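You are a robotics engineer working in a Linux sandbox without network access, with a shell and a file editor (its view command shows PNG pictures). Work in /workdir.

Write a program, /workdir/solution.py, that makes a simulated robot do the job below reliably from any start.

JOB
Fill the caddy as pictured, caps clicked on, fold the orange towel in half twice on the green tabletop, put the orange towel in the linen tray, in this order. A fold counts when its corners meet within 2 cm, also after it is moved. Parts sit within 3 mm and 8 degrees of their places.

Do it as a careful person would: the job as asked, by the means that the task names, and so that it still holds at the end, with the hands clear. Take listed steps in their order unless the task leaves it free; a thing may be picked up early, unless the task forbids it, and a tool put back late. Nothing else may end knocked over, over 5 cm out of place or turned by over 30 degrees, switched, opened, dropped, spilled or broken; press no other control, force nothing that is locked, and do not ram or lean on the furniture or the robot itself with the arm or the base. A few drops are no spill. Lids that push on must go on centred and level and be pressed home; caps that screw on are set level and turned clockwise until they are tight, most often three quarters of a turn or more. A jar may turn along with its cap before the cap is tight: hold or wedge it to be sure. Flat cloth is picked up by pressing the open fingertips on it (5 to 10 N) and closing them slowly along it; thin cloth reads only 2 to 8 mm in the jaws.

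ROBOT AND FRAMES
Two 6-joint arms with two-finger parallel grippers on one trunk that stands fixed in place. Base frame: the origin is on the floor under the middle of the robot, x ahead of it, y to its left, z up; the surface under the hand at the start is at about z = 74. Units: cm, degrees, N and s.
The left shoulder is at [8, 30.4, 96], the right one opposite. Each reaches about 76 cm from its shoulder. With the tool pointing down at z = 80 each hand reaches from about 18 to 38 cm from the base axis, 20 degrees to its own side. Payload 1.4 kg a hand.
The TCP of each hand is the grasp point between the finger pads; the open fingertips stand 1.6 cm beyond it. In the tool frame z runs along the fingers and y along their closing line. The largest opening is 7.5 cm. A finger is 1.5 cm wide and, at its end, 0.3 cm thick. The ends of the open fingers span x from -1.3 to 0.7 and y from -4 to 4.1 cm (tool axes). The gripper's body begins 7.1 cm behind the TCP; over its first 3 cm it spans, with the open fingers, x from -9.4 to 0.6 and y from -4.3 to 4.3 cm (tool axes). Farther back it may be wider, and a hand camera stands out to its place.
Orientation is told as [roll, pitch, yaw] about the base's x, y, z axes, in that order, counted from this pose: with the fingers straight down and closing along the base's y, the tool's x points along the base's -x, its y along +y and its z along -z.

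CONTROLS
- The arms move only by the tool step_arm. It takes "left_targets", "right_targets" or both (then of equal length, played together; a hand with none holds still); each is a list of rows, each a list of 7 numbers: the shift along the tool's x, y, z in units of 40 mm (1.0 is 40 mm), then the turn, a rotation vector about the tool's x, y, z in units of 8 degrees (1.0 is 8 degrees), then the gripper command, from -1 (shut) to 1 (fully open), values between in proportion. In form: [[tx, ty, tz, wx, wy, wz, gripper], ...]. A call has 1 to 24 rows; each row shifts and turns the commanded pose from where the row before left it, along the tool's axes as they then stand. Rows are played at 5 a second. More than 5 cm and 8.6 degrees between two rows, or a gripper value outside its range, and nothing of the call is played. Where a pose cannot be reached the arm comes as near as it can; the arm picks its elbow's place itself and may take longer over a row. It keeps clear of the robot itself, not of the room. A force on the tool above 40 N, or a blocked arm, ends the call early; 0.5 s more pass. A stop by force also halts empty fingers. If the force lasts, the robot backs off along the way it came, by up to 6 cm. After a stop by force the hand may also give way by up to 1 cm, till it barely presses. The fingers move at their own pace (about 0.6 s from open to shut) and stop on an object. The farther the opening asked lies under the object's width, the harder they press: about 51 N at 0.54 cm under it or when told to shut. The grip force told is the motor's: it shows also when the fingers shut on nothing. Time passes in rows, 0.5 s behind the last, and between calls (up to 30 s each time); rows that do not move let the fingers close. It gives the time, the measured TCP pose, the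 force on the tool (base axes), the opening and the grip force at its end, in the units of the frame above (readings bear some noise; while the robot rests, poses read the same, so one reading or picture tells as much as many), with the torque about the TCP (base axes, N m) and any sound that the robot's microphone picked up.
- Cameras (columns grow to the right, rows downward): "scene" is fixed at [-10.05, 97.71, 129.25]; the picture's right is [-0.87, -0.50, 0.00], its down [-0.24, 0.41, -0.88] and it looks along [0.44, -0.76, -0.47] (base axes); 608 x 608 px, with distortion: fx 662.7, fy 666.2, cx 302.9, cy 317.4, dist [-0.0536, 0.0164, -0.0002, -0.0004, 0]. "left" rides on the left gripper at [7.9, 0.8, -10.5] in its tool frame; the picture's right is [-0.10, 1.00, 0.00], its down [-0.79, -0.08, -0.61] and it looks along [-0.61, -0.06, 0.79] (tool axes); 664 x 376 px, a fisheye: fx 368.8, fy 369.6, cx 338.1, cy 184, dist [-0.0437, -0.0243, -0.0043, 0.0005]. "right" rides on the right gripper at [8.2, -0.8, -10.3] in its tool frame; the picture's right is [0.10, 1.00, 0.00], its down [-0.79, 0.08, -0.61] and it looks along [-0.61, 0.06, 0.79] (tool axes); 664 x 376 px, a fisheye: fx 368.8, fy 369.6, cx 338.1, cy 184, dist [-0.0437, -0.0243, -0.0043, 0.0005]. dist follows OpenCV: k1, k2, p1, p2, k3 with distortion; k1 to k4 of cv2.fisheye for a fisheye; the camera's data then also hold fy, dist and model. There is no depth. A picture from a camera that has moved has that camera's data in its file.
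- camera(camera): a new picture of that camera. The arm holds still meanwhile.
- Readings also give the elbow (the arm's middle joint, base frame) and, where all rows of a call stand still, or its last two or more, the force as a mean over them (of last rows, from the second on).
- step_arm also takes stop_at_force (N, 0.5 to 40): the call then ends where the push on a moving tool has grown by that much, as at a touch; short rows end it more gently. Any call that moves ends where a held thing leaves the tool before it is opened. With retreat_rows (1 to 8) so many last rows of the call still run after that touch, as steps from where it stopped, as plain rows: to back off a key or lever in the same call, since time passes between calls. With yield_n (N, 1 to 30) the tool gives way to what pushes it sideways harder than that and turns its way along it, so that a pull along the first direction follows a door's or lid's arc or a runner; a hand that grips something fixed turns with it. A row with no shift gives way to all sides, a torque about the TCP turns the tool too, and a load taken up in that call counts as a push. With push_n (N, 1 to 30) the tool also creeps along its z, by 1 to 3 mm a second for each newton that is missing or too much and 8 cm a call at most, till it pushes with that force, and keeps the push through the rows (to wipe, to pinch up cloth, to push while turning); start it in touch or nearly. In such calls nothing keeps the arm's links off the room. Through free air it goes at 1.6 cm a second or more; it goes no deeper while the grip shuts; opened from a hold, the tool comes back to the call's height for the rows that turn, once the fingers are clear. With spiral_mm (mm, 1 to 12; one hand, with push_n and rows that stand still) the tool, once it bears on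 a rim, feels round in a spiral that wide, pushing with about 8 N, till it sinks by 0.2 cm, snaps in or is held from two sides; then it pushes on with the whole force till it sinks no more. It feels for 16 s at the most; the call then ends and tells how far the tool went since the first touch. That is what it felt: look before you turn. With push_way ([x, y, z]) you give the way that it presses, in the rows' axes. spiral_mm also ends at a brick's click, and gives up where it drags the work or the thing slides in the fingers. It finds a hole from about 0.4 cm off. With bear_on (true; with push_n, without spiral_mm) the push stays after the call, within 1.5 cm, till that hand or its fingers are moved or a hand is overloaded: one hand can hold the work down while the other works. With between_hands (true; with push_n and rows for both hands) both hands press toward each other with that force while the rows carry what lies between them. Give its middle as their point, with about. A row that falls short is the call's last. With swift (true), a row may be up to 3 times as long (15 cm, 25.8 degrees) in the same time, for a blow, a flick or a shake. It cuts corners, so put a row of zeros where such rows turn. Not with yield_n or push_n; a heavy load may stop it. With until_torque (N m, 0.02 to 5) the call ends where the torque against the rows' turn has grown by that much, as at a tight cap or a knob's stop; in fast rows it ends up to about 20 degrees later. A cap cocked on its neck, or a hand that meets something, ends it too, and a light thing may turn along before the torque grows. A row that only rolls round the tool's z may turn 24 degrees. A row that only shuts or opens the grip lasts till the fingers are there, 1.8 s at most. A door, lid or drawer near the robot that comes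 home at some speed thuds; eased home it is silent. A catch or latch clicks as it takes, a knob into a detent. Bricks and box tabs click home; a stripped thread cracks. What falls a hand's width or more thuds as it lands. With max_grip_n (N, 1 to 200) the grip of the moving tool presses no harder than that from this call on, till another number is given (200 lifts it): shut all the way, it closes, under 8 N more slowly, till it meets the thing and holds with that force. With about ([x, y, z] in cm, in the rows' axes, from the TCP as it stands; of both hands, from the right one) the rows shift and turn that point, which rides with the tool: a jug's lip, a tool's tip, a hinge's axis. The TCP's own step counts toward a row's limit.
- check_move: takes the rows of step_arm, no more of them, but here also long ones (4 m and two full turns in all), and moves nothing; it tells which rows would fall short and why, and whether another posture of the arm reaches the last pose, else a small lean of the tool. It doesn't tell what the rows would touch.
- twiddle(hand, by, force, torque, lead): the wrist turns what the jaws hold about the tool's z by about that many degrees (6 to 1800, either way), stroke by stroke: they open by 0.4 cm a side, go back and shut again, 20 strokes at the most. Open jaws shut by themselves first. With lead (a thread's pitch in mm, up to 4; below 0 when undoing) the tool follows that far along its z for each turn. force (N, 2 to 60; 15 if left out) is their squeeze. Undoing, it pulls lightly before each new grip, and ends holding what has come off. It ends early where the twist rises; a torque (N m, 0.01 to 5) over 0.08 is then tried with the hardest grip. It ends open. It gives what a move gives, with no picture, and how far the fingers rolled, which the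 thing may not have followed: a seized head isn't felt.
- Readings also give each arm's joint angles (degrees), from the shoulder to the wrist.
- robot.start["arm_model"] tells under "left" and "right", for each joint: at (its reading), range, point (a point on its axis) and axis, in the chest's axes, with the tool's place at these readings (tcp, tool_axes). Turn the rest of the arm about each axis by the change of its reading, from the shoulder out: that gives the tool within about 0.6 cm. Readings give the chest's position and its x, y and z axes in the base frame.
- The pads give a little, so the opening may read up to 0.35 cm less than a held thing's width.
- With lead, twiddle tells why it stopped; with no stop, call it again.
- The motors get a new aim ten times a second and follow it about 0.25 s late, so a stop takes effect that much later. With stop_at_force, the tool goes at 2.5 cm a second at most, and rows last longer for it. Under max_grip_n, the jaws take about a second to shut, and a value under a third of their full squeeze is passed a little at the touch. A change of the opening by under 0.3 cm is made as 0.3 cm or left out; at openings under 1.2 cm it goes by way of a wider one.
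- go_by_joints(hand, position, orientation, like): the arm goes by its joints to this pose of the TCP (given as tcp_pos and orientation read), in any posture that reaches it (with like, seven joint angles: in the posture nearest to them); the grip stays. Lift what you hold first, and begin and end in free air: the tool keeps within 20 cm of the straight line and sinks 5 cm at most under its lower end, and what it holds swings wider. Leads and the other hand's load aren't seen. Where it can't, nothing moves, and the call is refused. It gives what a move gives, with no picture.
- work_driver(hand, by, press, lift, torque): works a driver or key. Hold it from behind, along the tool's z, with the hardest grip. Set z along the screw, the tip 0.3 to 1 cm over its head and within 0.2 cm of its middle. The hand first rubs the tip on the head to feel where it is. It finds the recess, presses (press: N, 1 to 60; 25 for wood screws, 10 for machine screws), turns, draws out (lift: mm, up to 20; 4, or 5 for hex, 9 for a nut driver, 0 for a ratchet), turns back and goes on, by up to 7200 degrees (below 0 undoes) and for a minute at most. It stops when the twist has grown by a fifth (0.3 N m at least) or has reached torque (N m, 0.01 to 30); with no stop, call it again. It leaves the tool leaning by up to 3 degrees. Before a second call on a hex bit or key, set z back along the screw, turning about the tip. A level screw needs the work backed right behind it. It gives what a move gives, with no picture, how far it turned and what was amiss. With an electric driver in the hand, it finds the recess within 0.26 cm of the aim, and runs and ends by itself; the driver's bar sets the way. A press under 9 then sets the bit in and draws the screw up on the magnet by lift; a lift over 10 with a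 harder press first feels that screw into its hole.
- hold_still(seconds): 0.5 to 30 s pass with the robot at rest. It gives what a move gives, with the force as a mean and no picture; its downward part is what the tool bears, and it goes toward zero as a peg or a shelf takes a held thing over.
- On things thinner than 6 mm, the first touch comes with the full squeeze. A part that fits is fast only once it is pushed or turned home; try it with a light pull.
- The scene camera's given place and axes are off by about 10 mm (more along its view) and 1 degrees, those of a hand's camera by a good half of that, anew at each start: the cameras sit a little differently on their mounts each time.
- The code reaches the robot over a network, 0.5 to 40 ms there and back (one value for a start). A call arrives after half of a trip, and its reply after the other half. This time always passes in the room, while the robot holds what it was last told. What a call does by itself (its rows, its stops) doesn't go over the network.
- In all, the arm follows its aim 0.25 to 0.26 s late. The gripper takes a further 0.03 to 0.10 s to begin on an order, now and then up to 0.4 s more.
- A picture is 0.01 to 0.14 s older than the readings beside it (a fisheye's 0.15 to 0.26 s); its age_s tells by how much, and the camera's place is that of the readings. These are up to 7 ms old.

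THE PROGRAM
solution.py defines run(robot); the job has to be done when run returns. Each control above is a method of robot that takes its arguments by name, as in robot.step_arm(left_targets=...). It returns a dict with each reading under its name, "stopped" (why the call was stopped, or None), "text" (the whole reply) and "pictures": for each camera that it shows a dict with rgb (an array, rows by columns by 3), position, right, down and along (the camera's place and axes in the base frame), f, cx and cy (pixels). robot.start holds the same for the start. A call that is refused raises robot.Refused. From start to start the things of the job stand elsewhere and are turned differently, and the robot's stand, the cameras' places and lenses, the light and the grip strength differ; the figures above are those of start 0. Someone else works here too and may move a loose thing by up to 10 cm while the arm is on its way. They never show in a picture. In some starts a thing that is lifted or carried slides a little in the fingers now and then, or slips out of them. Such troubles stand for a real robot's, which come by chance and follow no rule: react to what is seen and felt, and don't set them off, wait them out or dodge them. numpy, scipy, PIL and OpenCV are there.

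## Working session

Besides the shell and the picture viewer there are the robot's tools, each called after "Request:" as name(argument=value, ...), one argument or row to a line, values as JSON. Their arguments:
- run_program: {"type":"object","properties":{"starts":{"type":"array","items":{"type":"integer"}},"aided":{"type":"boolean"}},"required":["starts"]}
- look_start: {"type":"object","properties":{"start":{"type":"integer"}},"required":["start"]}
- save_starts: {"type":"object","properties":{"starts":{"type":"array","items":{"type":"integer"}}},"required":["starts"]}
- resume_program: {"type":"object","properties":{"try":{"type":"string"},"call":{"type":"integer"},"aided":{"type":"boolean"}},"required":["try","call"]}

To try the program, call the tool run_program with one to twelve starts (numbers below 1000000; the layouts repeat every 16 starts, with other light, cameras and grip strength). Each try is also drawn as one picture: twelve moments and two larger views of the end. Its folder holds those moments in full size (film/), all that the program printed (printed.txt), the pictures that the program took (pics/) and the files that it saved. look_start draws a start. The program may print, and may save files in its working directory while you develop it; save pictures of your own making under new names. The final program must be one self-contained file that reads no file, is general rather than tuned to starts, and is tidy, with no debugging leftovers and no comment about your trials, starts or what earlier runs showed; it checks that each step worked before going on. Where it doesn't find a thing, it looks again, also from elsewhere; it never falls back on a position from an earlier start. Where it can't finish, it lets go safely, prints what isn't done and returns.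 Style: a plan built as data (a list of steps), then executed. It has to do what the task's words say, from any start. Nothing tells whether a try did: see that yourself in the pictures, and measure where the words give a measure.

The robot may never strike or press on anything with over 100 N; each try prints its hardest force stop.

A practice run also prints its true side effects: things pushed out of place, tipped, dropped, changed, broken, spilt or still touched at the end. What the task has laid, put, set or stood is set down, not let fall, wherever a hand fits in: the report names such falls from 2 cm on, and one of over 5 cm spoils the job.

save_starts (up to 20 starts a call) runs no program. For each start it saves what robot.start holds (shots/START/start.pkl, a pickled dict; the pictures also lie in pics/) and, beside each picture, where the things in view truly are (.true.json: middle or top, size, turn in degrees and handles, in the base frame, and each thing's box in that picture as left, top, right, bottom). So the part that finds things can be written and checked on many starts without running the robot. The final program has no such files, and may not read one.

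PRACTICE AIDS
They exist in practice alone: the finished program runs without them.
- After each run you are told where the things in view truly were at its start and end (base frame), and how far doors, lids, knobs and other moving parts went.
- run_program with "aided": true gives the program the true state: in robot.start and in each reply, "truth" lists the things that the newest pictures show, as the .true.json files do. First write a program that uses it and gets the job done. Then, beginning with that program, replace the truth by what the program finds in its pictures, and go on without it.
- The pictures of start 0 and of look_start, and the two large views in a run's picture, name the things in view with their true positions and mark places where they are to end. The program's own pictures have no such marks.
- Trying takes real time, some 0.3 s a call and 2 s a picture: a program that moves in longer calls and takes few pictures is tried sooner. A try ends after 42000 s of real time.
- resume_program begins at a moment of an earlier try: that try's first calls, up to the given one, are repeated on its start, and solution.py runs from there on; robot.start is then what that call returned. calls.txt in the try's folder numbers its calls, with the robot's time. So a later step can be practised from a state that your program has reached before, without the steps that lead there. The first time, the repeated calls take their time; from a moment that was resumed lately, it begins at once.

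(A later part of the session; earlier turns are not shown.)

View /workdir/v/m.png

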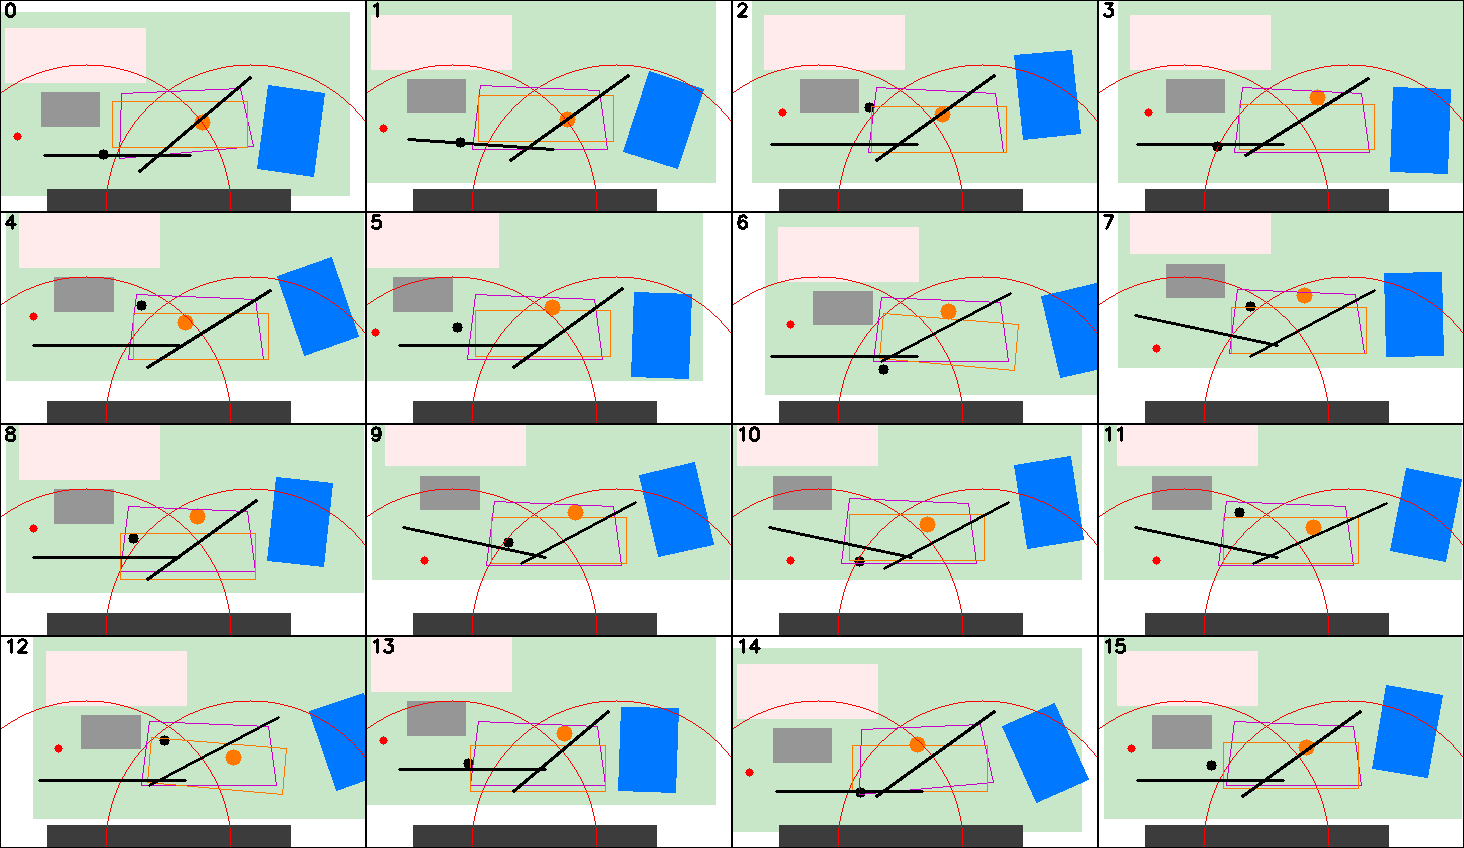

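```bash
cd /workdir && wc -l src/*.py && cat src/78_bench.py && cat src/80_towel.py
```

```text
   138 src/10_geometry.py
   350 src/20_arm.py
   310 src/30_vision.py
   104 src/35_things.py
   270 src/40_scene.py
   155 src/50_reach.py
   354 src/60_parts.py
   138 src/70_cloth.py
   137 src/75_hands.py
    50 src/78_bench.py
   449 src/80_towel.py
    61 src/90_plan.py
  2516 total
# ---------------------------------------------------------------- room for the towel

# A patch: the corners of what the cloth covers, and the places that the left hand and the right hand come to.
Patch = namedtuple("Patch", "corners left right")
SPREADING = Patch([(-5, 25), (-5, -25), (17, -22), (19, 22)], [(-11, 24), (15, 22)], [(-11, -24), (15, -22)])
FOLDING = Patch([(0, 25), (0, -25), (17, -25), (17, 25)], [(-3, 23), (17, 23)], [(-3, -23), (17, -23), (8, 3)])


def covered(patch):
    """Points all over a patch."""
    a, b, c, d = np.pad(patch.corners, ((0, 0), (0, 1)))
    return np.linspace(np.linspace(a, b, 17), np.linspace(d, c, 17), 7).reshape(-1, 3)


def find_bench(rig, room, patch):
    """The place on the table at which a patch has most room, within easy reach of the hands."""
    places, found = lattice((20, 58), (-32, 16), (TABLE_Z, TABLE_Z), 1.0)[:, None], []
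    for yaw in range(-30, 41, 5):
        R = turn_z(yaw)
        gaps = room(places + covered(patch) @ R.T)
        cost = np.exp(-gaps / 2).max(axis=1) + np.exp(-gaps / 2).mean(axis=1) + abs(yaw) / 150
        for arm, stances in zip(rig.arms, (patch.left, patch.right)):
            points = places + np.pad(stances, ((0, 0), (0, 1))) @ R.T
            x, y, _ = np.moveaxis(points - arm.kin.points[0], -1, 0)
            out, twist = np.hypot(x, y), arm.side * (np.degrees(np.arctan2(y, x)) - yaw)
            cost += (np.maximum(out - 44, 0) ** 2 / 400 + np.maximum(19 - out, 0) ** 2 / 30
                     + np.maximum(23 - points[..., 0], 0) ** 2 / 20 + np.maximum(twist - 18, 0) ** 2 / 500).sum(axis=1)
        found.append((cost.min(), on_table(*places[cost.argmin(), 0, :2], yaw)))
    return min(found, key=lambda entry: entry[0])[1]


def find_lane(arm, room):
    """The two ends of the longest clear way along which a hand can draw the towel over the table towards its own side."""
    found, steps = [], np.arange(0, 55, 2.0)
    for ahead, way in itertools.product(range(22, 37, 2), range(30, 101, 4)):
        points = vec(ahead, arm.side * (ahead - 44) / 2, TABLE_Z) + np.outer(steps, heading(arm.side * way))
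        out = np.linalg.norm((points - arm.kin.points[0])[:, :2], axis=1)
        for count in range(18, len(steps)):
            lack = np.interp(steps[:count + 1] / steps[count], (0, 0.25, 0.55, 1), (4, 9, 9, 4)) - room(points[:count + 1])
            awkward = max(0, out[count] - 52, 22 - out[:count + 1].min())
            found.append((steps[count] - 4 * max(0, lack.max()) - 0.1 * lack.max() - 3 * awkward, points[[0, count]]))
    return max(found, key=lambda entry: entry[0])[1]


def out_of_the_way(scene, thing, needed):
    """Places for a small thing that keep clear of some points, the nearest first."""
    spots = lattice((29, 50), (14, 62), (TABLE_Z, TABLE_Z), 3.0)
    spots = spots[(cdist(spots, needed).min(axis=1) > 10) & (scene.room(thing)(spots) > 6)]
    spots = spots[np.argsort(np.linalg.norm(spots - thing.pose()[:3, 3], axis=1))]
    return [on_table(*spot[:2], thing.spot[2]) for spot in spots[:8]]
# ---------------------------------------------------------------- folding the towel

LENGTH, BREADTH = 49.5, 30.0
TRAY_WALL = 10.35

# How far inside the edge a corner and a folded end are pinched, and how far they reach beyond the fingers when let go.
CORNER_DEPTH, CORNER_INSET, CORNER_FLAP = 3.8, 1.5, 3.8
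END_DEPTH, END_FLAP = 5.3, 4.2
TIP_DEPTHS = 3.6, 4.5, 6.0

# The hands' ways, as distances and heights: over the two benches, and short of the last place in the tray.
TRAILING = [(0.3, 38), (0, 59), (0, 54), (0.35, 45), (0.65, 31), (1, 9)]
DOWN_AND_BACK = [(17, 26.8), (7, 22.8), (-1, 16.5), (-3, 12.5), (1, 10), (6, 7)]
INTO_TRAY = [(20.3, 21.7), (12.5, 19.7), (7.5, 16), (3.5, 10), (0.8, 5), (0, 2.6)]

OVERVIEW = {"left": [(30, 22, 98, 0, -70), (42, 8, 96, -10, 0), (25, 2, 96, 0, -20), (22, 24, 98, 5, 0)],
            "right": [(32, -8, 96, -5, 50), (38, -2, 93, -12, 30), (28, -30, 100, 5, -20), (32, -45, 95, 10, 0),
                      (24, -18, 98, 5, 20), (44, -24, 97, -15, 0), (30, -50, 100, 0, -35), (27, -42, 100, 8, 0)]}


class Folder:
    """Spreads the towel with both hands, folds it twice and lays it in the tray."""

    def __init__(self, rig, scene):
        self.rig, self.scene, self.hands = rig, scene, Hands(rig, scene)
        self.arms = self.left, self.right = rig.arms
        self.spreading = self.folding = self.lanes = self.middle = self.spine = self.tray_was = None
        self.span, self.taken = 0.0, {arm: None for arm in self.arms}

    # ---- looking

    def survey(self):
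        """Find the tray, the towel and the room to work in."""
        scene, seen = self.scene, []
        for arm in self.arms:
            for count, place in enumerate(OVERVIEW[arm.name]):
                if (count < 6 or not scene.tray.found) and arm.reaches(station(*place)):
                    self.rig.travel(arm, station(*place), 93.0, WIDEST)
                    view = scene.look(arm)
                    seen.append(Silhouette(view))
                    scene.update(view.copy())
            self.hands.stand_by(arm)
        self.middle = Footprint(seen).middle
        self.find_benches()

    def find_benches(self):
        scene, room = self.scene, self.scene.room(self.scene.things["coin holder"])
        self.spreading, self.folding = (find_bench(self.rig, room, patch) for patch in (SPREADING, FOLDING))
        self.lanes = {arm.name: find_lane(arm, room) for arm in self.arms}
        note("benches", [(T[:2, 3], round(bearing(T[:3, 0])), round(room(apply(T, covered(p))).min(), 1)) for T, p in ((self.spreading, SPREADING), (self.folding, FOLDING))], self.middle, scene.tray.spot)

    def needed(self):
        """Points of the table that the towel will pass over."""
        heap = self.middle + 9 * np.array([heading(way) for way in range(0, 360, 30)])
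        lanes = [np.linspace(*lane, 15) for lane in self.lanes.values()]
        return np.vstack([heap, *lanes, apply(self.spreading, covered(SPREADING)), apply(self.folding, covered(FOLDING))])

    def view(self, arm, point, yaw, height=CRUISE):
        self.rig.travel(arm, vantage(self.scene, arm, level(point), height, 0, yaw), min(height, CRUISE), WIDEST)
        return Silhouette(self.scene.look(arm))

    def footprint(self):
        """Look at the towel from several sides."""
        seen = []
        for arm, yaws in ((self.right, (10, 75)), (self.left, (-65,))):
            self.hands.stand_by(self.hands.other(arm))
            for yaw in yaws:
                seen.append(self.view(arm, self.middle, yaw, 94.0))
                self.middle = Footprint(seen).middle
        return Footprint(seen)

    def corner_near(self, arm, point, within, flaw=0.75, fits=lambda corner: True):
        """The plainest corner that a hand's camera shows near a point, or None."""
        corners = Silhouette(self.scene.look(arm)).corners()
        note("corners", arm.name, point[:2], [(c.point[:2].round(1).tolist(), round(c.angle), round(float(c.flaw), 2), round(bearing(inward(c)))) for c in corners if c.flaw < 1.5 and norm(c.point - level(point)) < within + 4])
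        corners = [c for c in corners if c.flaw < flaw and norm(c.point - level(point)) < within and fits(c)]
        return min(corners, key=lambda c: c.flaw + 0.3 * norm(c.point - level(point)) / within, default=None)

    def find_folded(self, arm, length):
        """The frame of the folded towel, with x towards its open side. It has to be a rectangle of some length."""
        self.hands.stand_by(self.hands.other(arm))
        seen = []
        for yaw in (0, -35 * arm.side, 25 * arm.side):
            seen.append(self.view(arm, self.middle - 3 * heading(yaw), yaw, 89 + length / 5))
            middle, along, size, filled = Footprint(seen).rectangle()
            note("rectangle", middle, along, size, filled)
            self.middle = middle
            if abs(size[0] - length - 0.5) < 3.5 and abs(size[1] - BREADTH / 2 - 1.5) < 3.5 and filled > 0.8:
                return on_table(*middle[:2], wrap(bearing(along) + 90, 180))
        raise Undone("the towel does not lie folded")

    # ---- holding

    def corner_pinch(self, arm, corner, edge):
        """The pinch that takes a corner over its first or second edge."""
        along = corner.edges[edge]
        into = (1 - 2 * edge) * cross(UP, along)
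        point = corner.point + CORNER_DEPTH * into + CORNER_INSET * along
        return self.hands.plan(arm, point, -into, CORNER_DEPTH + 1.2, [bearing(along)] if edge == (arm is self.right) else None, 0)

    def take_corner(self, arm, corner):
        """Pinch up a corner after a close look, if possible over the edge that runs towards the other hand."""
        best = int(arm is self.right)
        for edge in (best, 1 - best):
            pinch = self.corner_pinch(arm, corner, edge)
            if pinch is not None:
                self.hands.hover(arm, pinch, 2.5)
                corner = self.corner_near(arm, corner.point, 2.0, 0.9) or corner
                self.taken[arm] = corner if edge == best else None
                if self.hands.pinch(arm, self.corner_pinch(arm, corner, edge) or pinch):
                    return True
        return False

    def take_tip(self, arm, tip, out):
        """Pinch up as little as will hold of a part of the towel that sticks out some way. Returns whether the hand has it."""
        self.taken[arm] = None
        for depth in TIP_DEPTHS:
            pinch = self.hands.plan(arm, tip - depth * out, out, depth + 1.2, pitch=-5)
            if pinch is None:
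                break
            self.hands.hover(arm, pinch, 4.0)
            border = Silhouette(self.scene.look(arm)).border()
            border = border[np.linalg.norm(border - tip, axis=1) < 5]
            if len(border) == 0:
                raise Trouble("the towel has been moved")
            tip = border[border @ out > (border @ out).max() - 0.3].mean(axis=0)
            if self.hands.pinch(arm, self.hands.plan(arm, tip - depth * out, out, depth + 1.2, pitch=-5) or pinch):
                return True
        return False

    def take_end(self, arm, footprint, way):
        """Pinch the towel up where it reaches farthest some way."""
        room = self.scene.room()
        ends = [end for end in footprint.ends_towards(way) if room(end[None])[0] > 1.5]
        if not any(self.take_tip(arm, end, unit(footprint.outward(end) + way)) for end in ends[:8]):
            raise Trouble(f"the {arm.name} hand gets no hold of the towel")

    def held(self, bench, ahead, height, slack=0.0):
        """Both hands' poses with the towel between them, over a bench."""
        poses = {}
        for arm in self.arms:
            tip = apply(bench, (ahead, arm.side * (self.span - slack) / 2, height))
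            yaw = bearing(bench[:3, 0]) - (90 * arm.side if self.taken[arm] else 0)
            poses[arm] = hand_at(tip, within_twist(arm, tip, yaw))
        return poses

    def carry(self, stages, step=2.5, **options):
        self.hands.steer({arm: [stage[arm] for stage in stages] for arm in stages[0]}, step, **options)
        if not all(map(self.hands.holds, stages[0])):
            raise Trouble("the towel has left the fingers")

    def between_hands(self):
        return norm(tip_of(self.left) - tip_of(self.right))

    def stretch(self):
        """Lift the towel and draw the hands apart until it holds them back."""
        self.span = max(self.between_hands(), 24.0)
        self.carry([{arm: shifted(arm.pose(), 10 * UP) for arm in self.arms}, self.held(self.spreading, 2, 34)])
        while self.span - self.between_hands() < 1.2 and self.span < 60:
            self.span += 2.5
            self.carry([self.held(self.spreading, 2, 34)], rest=1)
        note("span", self.span, self.between_hands())
        self.span = self.between_hands() + 0.5

    def recover(self):
        """Leave the hands empty and high. What they hold is lowered onto the table first."""
        for arm in self.arms:
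            if arm.adrift:
                self.rig.rise(arm, arm.pose()[2, 3] + 3)
        holding = [arm for arm in self.arms if self.hands.holds(arm)]
        try:
            if len(holding) == 1:
                self.hands.stand_by(self.hands.other(holding[0]))
            if any(tip_of(arm)[2] > TABLE_Z + 5 for arm in holding):
                self.span, height = min(self.between_hands(), 30.0), tip_of(holding[0])[2] - TABLE_Z
                stages = self.held(self.spreading, -2, max(height, 15)), self.held(self.spreading, 12, 4)
                self.hands.steer({arm: [stage[arm] for stage in stages] for arm in holding})
        finally:
            self.rig.set_jaws(self.arms, 5.0, rest=3)
            for arm in self.arms:
                self.rig.rise(arm, CRUISE)

    # ---- spreading

    def trail(self, arm):
        """Let the towel hang from one hand, so that it untwists, and draw it out on the table, lowest corner first."""
        (start, end), stages = self.lanes[arm.name], []
        self.hands.stand_by(self.hands.other(arm))
        for share, height in TRAILING:
            tip = start + share * (end - start) + height * UP
            stages.append({arm: hand_at(tip, within_twist(arm, tip, -45 * arm.side))})
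        lifted = {arm: shifted(arm.pose(), 14 * UP + 0.4 * (self.middle - level(tip_of(arm))))}
        self.carry([lifted, *stages[:2]], 3.0, rest=12)
        shot("one hand")
        self.carry(stages[2:], 2.0, rest=1)
        self.middle = (start + end) / 2
        tell("trailed")

    def lay_out(self, hang):
        """Draw the hanging towel down onto the table, so that its free corners trail and lie flat."""
        bench, narrower = self.spreading, max(1.5, self.span - 40)
        self.carry([self.held(bench, -12, hang + 4, 1.5)], rest=6)
        shot("hang")
        self.carry([self.held(bench, -12, hang + 2, 1.5), self.held(bench, 6, hang - 4, 1.5),
                    self.held(bench, 15, hang - 12, 1 + narrower / 3), self.held(bench, 15, 4, narrower)], 2.0, rest=1)
        shot("laid")

    def release(self, arm):
        self.rig.set_jaws([arm], 5.0, rest=3)
        self.hands.steer({arm: [shifted(arm.pose(), 11 * UP)]}, opening=WIDEST)

    def trailing_corner(self, arm, places, within):
        """A plain corner that points back from one of some places on a hand's side of the bench, or None."""
        bench = self.spreading
        for ahead, aside in places:
            expected = apply(bench, (ahead, arm.side * aside, 0))
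            self.rig.travel(arm, vantage(self.scene, arm, expected, CRUISE, 0, -30 * arm.side), 88.0, WIDEST)
            corner = self.corner_near(arm, expected, within, fits=lambda c: inward(c) @ bench[:3, 0] > -0.1)
            if corner:
                return corner
        return None

    def take_lowest(self, arm):
        """Take the corner that was lowest when the towel hung from the other hand."""
        start, end = self.lanes[self.hands.other(arm).name]
        seen = [self.view(arm, start + share * (end - start), -yaw * arm.side) for share, yaw in ((0.35, 50), (0.2, 20))]
        self.take_end(arm, Footprint(seen), unit(start - end))

    def change_over(self, arm, beyond=0.0):
        """Let go, and take the corner that trails on the hand's side if it lies far enough from the other hand."""
        self.release(arm)
        corner = self.trailing_corner(arm, [(-2, 21), (6, 16)], 12.0)
        return corner is not None and norm(corner.point - tip_of(self.hands.other(arm))) > beyond and self.take_corner(arm, corner)

    def has_long_edge(self):
        """Whether the hands hold one layer each, taken at the two ends of a long edge that lay flat."""
        left, right = self.taken[self.left], self.taken[self.right]
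        if left is None or right is None or max(arm.width for arm in self.arms) > 0.58:
            return False
        edge = right.point - left.point
        straight = min(left.edges[0] @ unit(edge), -right.edges[1] @ unit(edge)) > 0.9
        return straight and abs(norm(edge) - LENGTH) < 2.5 and abs(self.span + 1.7 - LENGTH) < 2.5

    def take_first(self):
        """Take the lying towel by its left end."""
        footprint = self.footprint()
        left_end, right_end = sorted(footprint.ends(), key=lambda end: -end[1])
        self.hands.stand_by(self.right)
        self.rig.travel(self.left, vantage(self.scene, self.left, left_end, 86.0, 0, -50), 88.0, WIDEST)
        corner = self.corner_near(self.left, left_end, 5.0, 1.2)
        if corner is None or not self.take_corner(self.left, corner):
            self.take_end(self.left, footprint, unit(unit(left_end - right_end) + vec(0, 0.3, 0)))

    def spread(self):
        """Get the two corners of a long edge into the hands.

        The lowest point of a hanging towel is a corner, so taking it in turns leads to a diagonal. When that is
        laid out, the other corners trail, and a hand that changes over to the one on its side gets a long edge.
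        From then on both change over, until they have taken an edge that lay flat.
        """
        self.take_first()
        for _ in range(7):
            fresh = not all(map(self.hands.holds, self.arms))
            if fresh:
                older = next(filter(self.hands.holds, self.arms))
                self.trail(older)
                self.take_lowest(self.hands.other(older))
            self.middle = apply(self.spreading, (8, 0, 0))
            self.stretch()
            if self.has_long_edge():
                return
            diagonal = self.span > LENGTH + 1.5
            self.lay_out(22.0 if diagonal else 25.0)
            if diagonal and fresh:
                self.change_over(older)
            elif diagonal or self.span < LENGTH - 8:
                self.release(older)
            elif self.change_over(older):
                self.change_over(self.hands.other(older), LENGTH - 7)
        raise Trouble("the towel will not spread")

    # ---- the first fold

    def over(self, corners, short, height):
        """The pinches that hold the long edge taut, some way short of two corners on the table."""
        middle, along = sum(corners.values()) / 2, unit(corners[self.left] - corners[self.right])
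        out, pinches = cross(along, UP), {}
        for arm in self.arms:
            point = middle - short * out + arm.side * self.span / 2 * along + height * UP
            pinches[arm] = Pinch(point, out, 6.0, within_twist(arm, point, bearing(-arm.side * along)), 0, 0)
        return pinches

    def carry_to(self, pinches, step):
        self.carry([{arm: Hands.pinching(pinch, 0.0) for arm, pinch in pinches.items()}], step, rest=2)

    def find_corners(self, expected, within):
        corners = {arm: self.corner_near(arm, expected[arm], within, 0.95) for arm in self.arms}
        if None in corners.values() or abs(norm(corners[self.left].point - corners[self.right].point) - LENGTH) > 2.5:
            return None
        return {arm: corner.point for arm, corner in corners.items()}

    def lay_lower_half(self):
        """Lay the lower half of the hanging towel on the table, towards the robot. Returns its two corners."""
        bench = self.folding
        for sink in (0.0, 0.8, -0.8):
            self.carry([self.held(bench, 17, BREADTH)], hinged=True, rest=6)
            shot("hang")
            self.carry([self.held(bench, ahead, height - sink) for ahead, height in DOWN_AND_BACK], 1.5, hinged=True, rest=2)
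            shot("back")
            corners = self.find_corners({arm: apply(bench, (BREADTH / 2, arm.side * LENGTH / 2, 0)) for arm in self.arms}, 6.0)
            if corners:
                return corners
            self.carry([self.held(bench, 6, 20)], hinged=True)
        raise Undone("the towel's corners do not lie flat")

    def fold_lengthwise(self):
        """Bring the held edge onto the other long edge."""
        if not all(map(self.hands.holds, self.arms)):
            raise Undone("the towel is not in the hands")
        self.middle = apply(self.folding, (BREADTH / 4, 0, 0))
        corners = self.lay_lower_half()
        self.carry_to(self.over(corners, CORNER_FLAP + 2, 3.5), 1.0)
        pinches = self.over(self.find_corners(corners, 2.0) or corners, CORNER_FLAP, 1.8)
        self.carry_to(pinches, 0.7)
        [self.scene.look(arm) for arm in self.arms]; tell("there")
        self.hands.let_go(pinches)
        shot("folded")

    # ---- the second fold

    def yaw_at(self, end):
        """The way to the open side of the folded towel, from the frame of an end."""
        return bearing(end[:3, 1] * (end[:3, 1] @ self.folding[:3, 0]))

    def astride(self, end, out, height, yaw=None):
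        """The hand over the middle line of the folded towel, closing along it."""
        return hand_at(apply(end, (out, 0, height)), self.yaw_at(end) if yaw is None else yaw)

    def find_end(self, arm, end, within, layers=2):
        """Where an end of the folded towel is. Its frame lies in its middle, with x pointing out of the cloth."""
        x, y, _ = apply(inverse(end), Silhouette(self.scene.look(arm), layers * CLOTH).border()).T
        side = np.sign(end[:3, 1] @ self.folding[:3, 0])
        across = x[(np.abs(x) < within) & (np.abs(y - 1.5 * side) < 4.5)]
        beside = y[(np.abs(x + 4) < 2.5) & (np.abs(y - side * BREADTH / 4) < within)]
        note("end", arm.name, end[:2, 3], len(across), len(beside), [np.percentile(v, (10, 50, 90)) for v in (across, beside) if len(v)])
        if min(len(across), len(beside)) < 8:
            return None
        return end @ pose((np.median(across), np.median(beside) - side * BREADTH / 4, 0))

    def take_middle_of(self, arm, end, layers):
        """Look at an end of the folded towel and pinch it up. Returns where it was."""
        self.rig.travel(arm, leant_out(arm, self.astride(end, -2.5, 9)), 86.0, WIDEST)
        end = self.find_end(arm, end, 3.5, layers)
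        if end is None:
            raise Trouble("the towel has been moved")
        pinches = (self.hands.plan(arm, apply(end, (-END_DEPTH, 0, 0)), end[:3, 0], opening, [self.yaw_at(end)], 0, layers)
                   for opening in (WIDEST, 7.0, 6.5, 6.1))
        pinch = next(filter(None, pinches), None)
        if pinch is None:
            raise Undone(f"the {arm.name} hand has no room beside the towel")
        self.hands.steer({arm: [shifted(Hands.pinching(pinch, pinch.opening), 3.5 * UP)]}, opening=pinch.opening, rest=1)
        if not self.hands.pinch(arm, pinch):
            raise Trouble("the fingers missed the towel")
        return end

    def fold_across(self):
        """Lay one end of the strip on the other, with the hand that has the shorter way."""
        arm = self.left if self.middle[1] > 0.5 else self.right
        strip = self.find_folded(arm, LENGTH)
        end, goal = (strip @ pose((0, way * LENGTH / 2, 0), turn_z(90 * way)) for way in (arm.side, -arm.side))
        end = self.take_middle_of(arm, end, 2)
        self.carry([{arm: self.astride(end, *stage)} for stage in ((-11, 9), (-21, 14), (-31, 13))], 1.2, rest=2)
        for within, short, height in ((4.0, 11, 8.5), (1.5, END_FLAP, 3.2)):
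            seen = self.find_end(arm, goal, within)
            goal = goal if seen is None else seen
            self.carry([{arm: self.astride(goal, -short, height)}], 1.1, rest=2)
        self.hands.let_go({arm: Pinch(apply(goal, (-END_FLAP, 0, 3.0)), goal[:3, 0], 6.5, self.yaw_at(goal), 0, 0)})
        self.middle, self.spine = apply(goal, (-LENGTH / 4, 0, 0)), arm.side
        shot("across")
        self.rig.rise(arm, 86.0)

    # ---- into the tray

    def find_tray(self):
        arm, tray = self.right, self.scene.tray
        for turn in (0, 40, -40):
            middle = tray.pose()[:3, 3] if tray.found else vec(46, -45, TABLE_Z)
            self.rig.travel(arm, vantage(self.scene, arm, middle, 94.0, -10, facing(arm, middle) + turn), 93.0, WIDEST)
            if self.scene.find(self.scene.look(arm), tray, 14.0):
                return on_table(*tray.spot[:2], wrap(tray.spot[2], 180))
        raise Trouble("the tray is not to be found")

    def slide_tray(self, goal):
        """Take the tray by its left wall and slide it to a place."""
        arm = self.right
        for _ in range(4):
            tray = self.find_tray()
            note("tray", tray[:2, 3], bearing(tray[:3, 0]), TRUTH.get("linen tray", {}).get("centre"))
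            if norm(tray[:3, 3] - goal[:3, 3]) < 2:
                return
            ways = ([hand_at(apply(T, (0, TRAY_WALL, 2.6)), bearing(T[:3, 0]), 0, pitch) for T in (tray, goal)] for pitch in range(0, -41, -5))
            take, leave = next((way for way in ways if arm.reaches(*way, shifted(way[0], 4 * UP))), (None, None))
            if take is None:
                break
            self.rig.travel(arm, take, 86.0, 3.5)
            self.rig.set_jaws([arm], 0.0, rest=4, max_grip_n=20)
            note("tray wall", arm.width)
            self.rig.move(arm, shifted(leave, 0.2 * UP), 0.8, rest=2)
            self.rig.set_jaws([arm], 2.0, rest=3)
            self.rig.rise(arm, 86.0)
        raise Trouble("the tray does not move")

    def make_room(self):
        """Slide the tray away to the right if it is near the towel's way."""
        tray = self.find_tray()
        if self.tray_was is None and TRAY[0].gap(apply(inverse(tray), self.needed())).min() < 5:
            self.tray_was = tray
        if self.tray_was is not None:
            room, wall = self.scene.room(self.scene.tray), apply(self.tray_was, lattice((-12, 12), (-TRAY_WALL,) * 2, (0, 0), 3))
            shift = next((far for far in (9, 7, 5) if np.median(room(wall - (0, far, 0))) > 0), 3)
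            self.slide_tray(shifted(self.tray_was, (0, -shift, 0)))
            self.view(self.right, apply(self.tray_was, (0, TRAY_WALL, 0)), 0, 96.0)
            self.find_benches()

    def put_back(self):
        if self.tray_was is not None:
            self.slide_tray(self.tray_was)

    def put_in_tray(self):
        """Lift the towel by its spine and draw it down into the tray, corners first, so that its layers close up."""
        arm = self.right
        spine = self.find_folded(arm, LENGTH / 2) @ pose((0, self.spine * LENGTH / 4, 0), turn_z(90 * self.spine))
        tray = self.find_tray()
        spine = self.take_middle_of(arm, spine, 3.4)
        tell("spine")
        self.carry([{arm: self.astride(spine, *stage)} for stage in ((-7, 8), (-12, 16), (-18, 23), (-19, 29))], 1.5, hinged=True)
        yaw = bearing(tray[:3, 0]) - 90
        goal = tray @ pose((self.spine * 7.7, 0, 0.4), turn_z(90 * self.spine - 90))
        self.carry([{arm: self.astride(goal, -INTO_TRAY[0][0], 29, yaw)}], 1.5, hinged=True, rest=6)
        shot("over")
        self.carry([{arm: self.astride(goal, -short, height, yaw)} for short, height in INTO_TRAY], 1.2, hinged=True)
        self.hands.let_go({arm: Pinch(apply(goal, (0, 0, 2.0)), goal[:3, 0], 5.5, yaw, 0, 2)})
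        shot("in tray")
        self.middle = tray[:3, 3]
        self.scene.tray.colours |= 1 << ORANGE
        lying = apply(inverse(tray), Footprint([self.view(arm, self.middle, yaw + 40, 94.0)]).points)
        note("lying", lying.min(axis=0), lying.max(axis=0))
        if (np.abs(lying[:, :2]) < (16.5, 11.5)).all(axis=1).mean() < 0.95:
            raise Trouble("the towel hangs over the tray's rim")
```

```bash
cd /workdir && cat src/70_cloth.py src/75_hands.py
```

```text
# ---------------------------------------------------------------- the towel in pictures

CLOTH = 0.5
PACE = 0.15

# A corner of the towel's outline: its point, the ways of its two edges (the cloth lies anticlockwise from
# the first), its angle, and how far it is from being a sharp meeting of straight edges.
Corner = namedtuple("Corner", "point edges angle flaw")


def inward(corner):
    return unit(corner.edges[0] + corner.edges[1])


def line_through(points):
    """The middle, direction and scatter of points that lie along a line."""
    middle = points.mean(axis=0)
    _, spread, axes = np.linalg.svd(points - middle, full_matrices=False)
    return middle, axes[0] * np.sign(axes[0] @ (points[-1] - points[0])), spread[1] / math.sqrt(len(points))


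def meeting(a, along_a, b, along_b):
    return a + along_a * cross(b - a, along_b)[2] / (cross(along_a, along_b)[2] or 1e-9)


class Silhouette:
    """The towel's outline in a picture, laid on the table: evenly spaced points, anticlockwise from above."""

    def __init__(self, view, thick=CLOTH):
        self.view = view
        core = cv2.morphologyEx((view.labels == ORANGE).astype(np.uint8), cv2.MORPH_OPEN, np.ones((5, 5), np.uint8))
        rim = (cv2.dilate(core, np.ones((11, 11), np.uint8)) > 0) & (view.ruddy > 0.27) & (view.labels != UNSEEN)
        self.mask, self.loops = np.zeros(core.shape, np.uint8), []
        for contour in cv2.findContours(rim.astype(np.uint8), cv2.RETR_EXTERNAL, cv2.CHAIN_APPROX_NONE)[0]:
            if cv2.contourArea(contour) > 250:
                self.trace(contour, thick)

    def trace(self, contour, thick):
        view, pixels = self.view, contour[:, 0].astype(float)
        smooth = ndimage.gaussian_filter1d(pixels, 2.0, axis=0, mode="wrap")
        normals = unit(np.roll(smooth, -1, axis=0) - np.roll(smooth, 1, axis=0))[:, ::-1] * (-1, 1)
        pixels = ndimage.gaussian_filter1d(pixels, 0.8, axis=0, mode="wrap") + 0.3 * normals
        foot = view.on_level(pixels, TABLE_Z)
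        if np.median(foot[:, 0]) > 85 or np.median(np.abs(foot[:, 1])) > 75:
            return
        cv2.fillPoly(self.mask, [contour], 1)
        beyond = np.array([view.labels_at(pixels + reach * normals) for reach in (3, 6, 9)])
        free = (beyond != UNSEEN).all(axis=0) & view.showing(1 << TABLE | 1 << DARK, beyond).any(axis=0)
        ground = view.on_level(smooth, TABLE_Z)
        out = cross(np.roll(ground, -1, axis=0) - np.roll(ground, 1, axis=0), UP[None])
        turned_away = np.einsum("ij,ij->i", out, foot - view.eye) > 0
        points = view.on_level(pixels, TABLE_Z + thick * ndimage.uniform_filter1d(turned_away * 1.0, 3, mode="wrap"))
        points[:, 2] = TABLE_Z
        run = np.r_[0, np.cumsum(np.minimum(np.linalg.norm(np.diff(points, axis=0), axis=1), 3.0))]
        even = np.arange(0, run[-1], PACE)
        self.loops.append((np.column_stack([np.interp(even, run, axis) for axis in points.T]), np.interp(even, run, free) > 0.99))

    def border(self):
        """The points at which the towel meets the bare table."""
        return np.vstack([np.zeros((0, 3))] + [points[free] for points, free in self.loops])

    def covers(self, points):
        """For points on the table: 1 where the towel shows, 0 where something else does, nan where nothing does."""
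        pixels = self.view.project(points)
        shown = self.view.sample(self.mask, pixels.reshape(1, -1, 2)).reshape(pixels.shape[:-1])
        return np.where(self.view.labels_at(pixels) == UNSEEN, np.nan, shown)

    def straights(self, least=4.0, bent=0.45):
        """The straight stretches of the border, each as its two ends in anticlockwise order."""
        found = []
        for points, free in self.loops:
            bends = cv2.approxPolyDP(points[:, None, :2].astype(np.float32), bent, True)[:, 0]
            cuts = np.union1d(cdist(bends, points[:, :2]).argmin(axis=1), np.flatnonzero(free != np.roll(free, 1)))
            for first, last in zip(cuts, np.r_[cuts[1:], cuts[0] + len(points)]):
                stretch = np.arange(first, last + 1) % len(points)
                if len(stretch) * PACE >= least and free[stretch[1:-1]].all():
                    middle, along, _ = line_through(points[stretch[2:-2]])
                    found.append(middle + np.outer((points[stretch[[0, -1]]] - middle) @ along, along))
        return found

    def corners(self, reach=3.0):
        """Where two straight edges meet at about a right angle, the plainest first."""
        found, far = [], round(reach / PACE)
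        for points, free in self.loops:
            if len(points) < 4 * far:
                continue
            ahead, behind = (unit(np.roll(points, -k, axis=0) - points) for k in (far // 2, -far // 2))
            bend = np.degrees(np.arctan2(cross(ahead, behind)[:, 2], np.einsum("ij,ij->i", ahead, behind))) % 360
            for i in np.flatnonzero((bend == ndimage.minimum_filter1d(bend, far, mode="wrap")) & (bend < 135)):
                sides = [np.arange(i + 3 * way, i + far * way, way) % len(points) for way in (1, -1)]
                sides = [side[:np.argmin(np.r_[free[side], False])] for side in sides]
                if min(map(len, sides)) > 0.45 * far and free[i]:
                    (a, first, rough_a), (b, second, rough_b) = (line_through(points[side]) for side in sides)
                    point, angle = meeting(a, first, b, second), (bearing(second) - bearing(first)) % 360
                    blunt = np.linalg.norm(points[np.arange(i - 4, i + 5) % len(points)] - point, axis=1).min()
                    flaw = blunt + 4 * (rough_a + rough_b) + abs(angle - 90) / 60
                    found.append(Corner(point, np.array([first, second]), angle, flaw))
        return sorted(found, key=lambda corner: corner.flaw)


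class Footprint:
    """The part of the table that the towel covers, as far as several pictures agree on it."""

    GRID = lattice((10, 85), (-70, 35), (TABLE_Z + 0.3,) * 2, 0.5).reshape(211, 151, 3)

    def __init__(self, silhouettes):
        votes = np.array([silhouette.covers(self.GRID) for silhouette in silhouettes])
        parts, count = ndimage.label(ndimage.binary_opening((votes == 1).any(axis=0) & ~(votes == 0).any(axis=0)))
        self.mask = parts == 1 + np.argmax(np.bincount(parts.ravel(), minlength=2)[1:])
        self.points = self.GRID[self.mask] * (1, 1, 0) + TABLE_Z * UP
        self.area = 0.25 * len(self.points)
        if self.area < 60:
            raise Trouble("the towel does not show")
        self.middle = self.points.mean(axis=0)

    def ends(self):
        """The two points that lie farthest apart."""
        hull = self.points[ConvexHull(self.points[:, :2]).vertices]
        return hull[list(np.unravel_index(cdist(hull, hull).argmax(), (len(hull),) * 2))]

    def rectangle(self):
        """The smallest rectangle around it: its middle, the way and the lengths of its sides, and how well it is filled."""
        corners = np.pad(cv2.boxPoints(cv2.minAreaRect(self.points[:, :2].astype(np.float32))), ((0, 0), (0, 1))).astype(float)
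        long, short = sorted((corners[1] - corners[0], corners[2] - corners[1]), key=norm, reverse=True)
        size = norm(long) + 0.3, norm(short) + 0.3
        return level(corners.mean(axis=0)), unit(long), size, self.area / (size[0] * size[1])

    def ends_towards(self, way):
        """Points of the outline, a few centimetres apart, from the one that lies farthest some way."""
        rim, ends = self.GRID[self.mask & ~ndimage.binary_erosion(self.mask)], []
        for point in rim[np.argsort(-rim @ way)]:
            if (point - self.middle) @ way > 0 and all(norm(point - end) > 2.5 for end in ends):
                ends.append(level(point))
        return ends

    def outward(self, point):
        """The way out of the towel at a point of its outline."""
        return unit(level(point) - self.points[np.linalg.norm(self.points - level(point), axis=1) < 7].mean(axis=0))
# ---------------------------------------------------------------- hands on cloth

TIP = vec(-0.12, 0.0, 1.65)
PRESS = 6.0

# A pinch: where the finger on the cloth stands, the way to the other finger, how far off that one starts,
# the hand's yaw and pitch, and the number of layers to take.
Pinch = namedtuple("Pinch", "point out opening yaw pitch layers")


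def level(point, z=TABLE_Z):
    return vec(point[0], point[1], z)


def hand_at(tip, yaw, roll=0.0, pitch=0.0):
    """The hand with its fingertips at a point, rolled about a level line along its yaw."""
    R = tool_axes(roll, 0, yaw) @ TOOL_DOWN @ tool_axes(0, pitch, 0)
    return pose(vec(*tip) - R @ TIP, R)


def within_twist(arm, point, yaw):
    """The nearest yaw that the wrist can turn to at a point."""
    straight = bearing(point - arm.kin.points[0])
    return straight + float(np.clip(wrap(yaw - straight), -110, 110))


def tip_of(arm):
    return apply(arm.pose(), TIP)


def leant_out(arm, T, margin=3.0, hinged=False):
    """A pose leant about the fingertips, away from the shoulder, as far as the arm needs to reach it.

    A hinged hand only rolls, so that cloth still hangs straight from it.
    """
    tip = T @ pose(TIP)
    axis = cross(unit((tip[:3, 3] - arm.kin.points[0]) * (1, 1, 0)), UP)
    if hinged:
        axis = unit(T[:3, 0] * (1, 1, 0) * (T[:3, 0] @ axis))
    for lean in (*range(0, 80, 2), *range(-2, -30, -2)):
        leant = nudged(tip, np.r_[0, 0, 0, math.radians(lean) * axis]) @ pose(-TIP)
        if arm.reaches(leant, margin=margin):
            return leant
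    raise Trouble(f"the {arm.name} hand cannot reach {tip[:3, 3].round(1)}")


class Hands:
    """Moves the two hands past each other, and pinches up cloth."""

    def __init__(self, rig, scene):
        self.rig, self.scene = rig, scene

    def other(self, arm):
        return self.rig.left if arm is self.rig.right else self.rig.right

    def steer(self, goals, step=2.5, hinged=False, **options):
        """Take the fingertips on straight lines through lists of poses."""
        poses = {arm: [arm.pose()] for arm in goals}
        for ends in zip(*goals.values()):
            ends = {arm: leant_out(arm, T, 2.0, hinged) for arm, T in zip(goals, ends)}
            count = max(steps_between(poses[arm][-1], T, step) for arm, T in ends.items())
            for arm, T in ends.items():
                A, B = poses[arm][-1] @ pose(TIP), T @ pose(TIP)
                poses[arm] += [leant_out(arm, blend(A, B, (i + 1) / count) @ pose(-TIP), 0.5, hinged) for i in range(count)]
        paths = {arm: arm.along(poses[arm][1:]) for arm in goals}
        arm = next(iter(goals))
        theirs = paths.get(self.other(arm), itertools.repeat(None))
        gap = min(apart(arm, T, self.other(arm), q) for T, q in zip(poses[arm][1:], theirs))
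        if gap < 2:
            note("APART", gap)
        if gap < 0:
            raise Trouble("the hands would meet")
        for arm in goals:
            gaps = [clearance(self.scene, T, arm.opening, (self.scene.tray,)) for T in poses[arm]]
            if min(gaps) < 1:
                note("NEAR", arm.name, min(gaps), poses[arm][np.argmin(gaps)][:3, 3])
            if min(gaps) < min(gaps[0], 0) - 0.5:
                raise Trouble(f"something is in the {arm.name} hand's way")
        self.rig.play(paths, **options)

    def stand_by(self, arm):
        park(self.rig, arm)

    @staticmethod
    def pinching(pinch, width):
        """The hand in a pinch, at a width of its jaws. It is rolled so that the outer finger is on the table."""
        side = np.sign(heading(pinch.yaw + 90) @ pinch.out)
        slope = 0.44 * pinch.layers / max(width, 4.4)
        middle = pinch.point + (pinch.out * math.sqrt(1 - slope ** 2) + UP * slope) * width / 2
        return hand_at(middle, pinch.yaw, -side * math.degrees(math.asin(slope)), pinch.pitch)

    def plan(self, arm, point, out, opening, yaws=None, pitch=-15, layers=1):
        """The most comfortable pinch that the hand has room for, or None."""
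        yaws = sorted((wrap(bearing(out) + turn) for turn in (90, -90)), key=lambda yaw: abs(yaw - facing(arm, point))) if yaws is None else yaws
        for yaw, lean in itertools.product(yaws, (0, -5, -10, 5, -15, 10, -20, 15, -25, 20, -30, 25, 30, 35, 40)):
            pinch = Pinch(level(point), out, opening, yaw, pitch + lean, layers)
            wide, shut = self.pinching(pinch, opening), self.pinching(pinch, 0.0)
            poses = wide, shut, self.pinching(pinch, 4.4), shifted(wide, 4 * UP)
            if (arm.reaches(*poses) and clearance(self.scene, wide, opening) > 0.7
                    and min(apart(arm, T, self.other(arm)) for T in poses) > 1.0):
                return pinch
        return None

    def hover(self, arm, pinch, height):
        """Come in from the hand's own side, to a height above a pinch."""
        T = shifted(self.pinching(pinch, pinch.opening), height * UP)
        aside = unit((tip_of(arm) - T[:3, 3]) * (1, 1, 0)) * min(5.0, norm((tip_of(arm) - T[:3, 3])[:2]))
        self.steer({arm: [shifted(T, aside + 3 * UP), T]}, 3.0, opening=pinch.opening, rest=2)

    def pinch(self, arm, pinch):
        """Pin the cloth with one finger and sweep its edge up with the other. Returns whether the hand holds it."""
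        rig = self.rig
        rig.move(arm, self.pinching(pinch, pinch.opening), 0.7)
        rig.play({arm: [arm.goal] * 2}, push=-PRESS * UP, rest=1, max_grip_n=200)
        for _ in range(4):
            widths = np.linspace(arm.opening, 0, 2 + int(arm.opening / 0.45))[1:]
            try:
                rig.play({arm: arm.along([self.pinching(pinch, width) for width in widths])}, 0.0, -PRESS * UP, rest=2)
                break
            except Stopped:
                note("STOP", arm.name, arm.force, arm.width, tip_of(arm))
                arm.adrift, arm.opening = False, arm.width
        rig.play({arm: [arm.goal] + arm.line(shifted(self.pinching(pinch, 0.0), 2 * UP), 0.7, arm.goal)}, rest=1)
        note("pinched", arm.name, pinch.point[:2], round(pinch.yaw), pinch.pitch, arm.width)
        return self.holds(arm)

    def let_go(self, pinches):
        """Open as the pinches were shut, so that the inner fingers stay put and the edges fall flat. Then rise."""
        opening = min(pinch.opening for pinch in pinches.values())
        widths = np.linspace(0, opening, 11)[1:]
        self.rig.play({arm: arm.along([leant_out(arm, self.pinching(pinch, width), 0.5) for width in widths])
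                       for arm, pinch in pinches.items()}, opening, rest=4)
        self.steer({arm: [shifted(arm.pose(), 3 * UP)] for arm in pinches}, 1.0, rest=2)

    @staticmethod
    def holds(arm):
        return arm.opening < 0.1 and 0.12 < arm.width < 3.5
```

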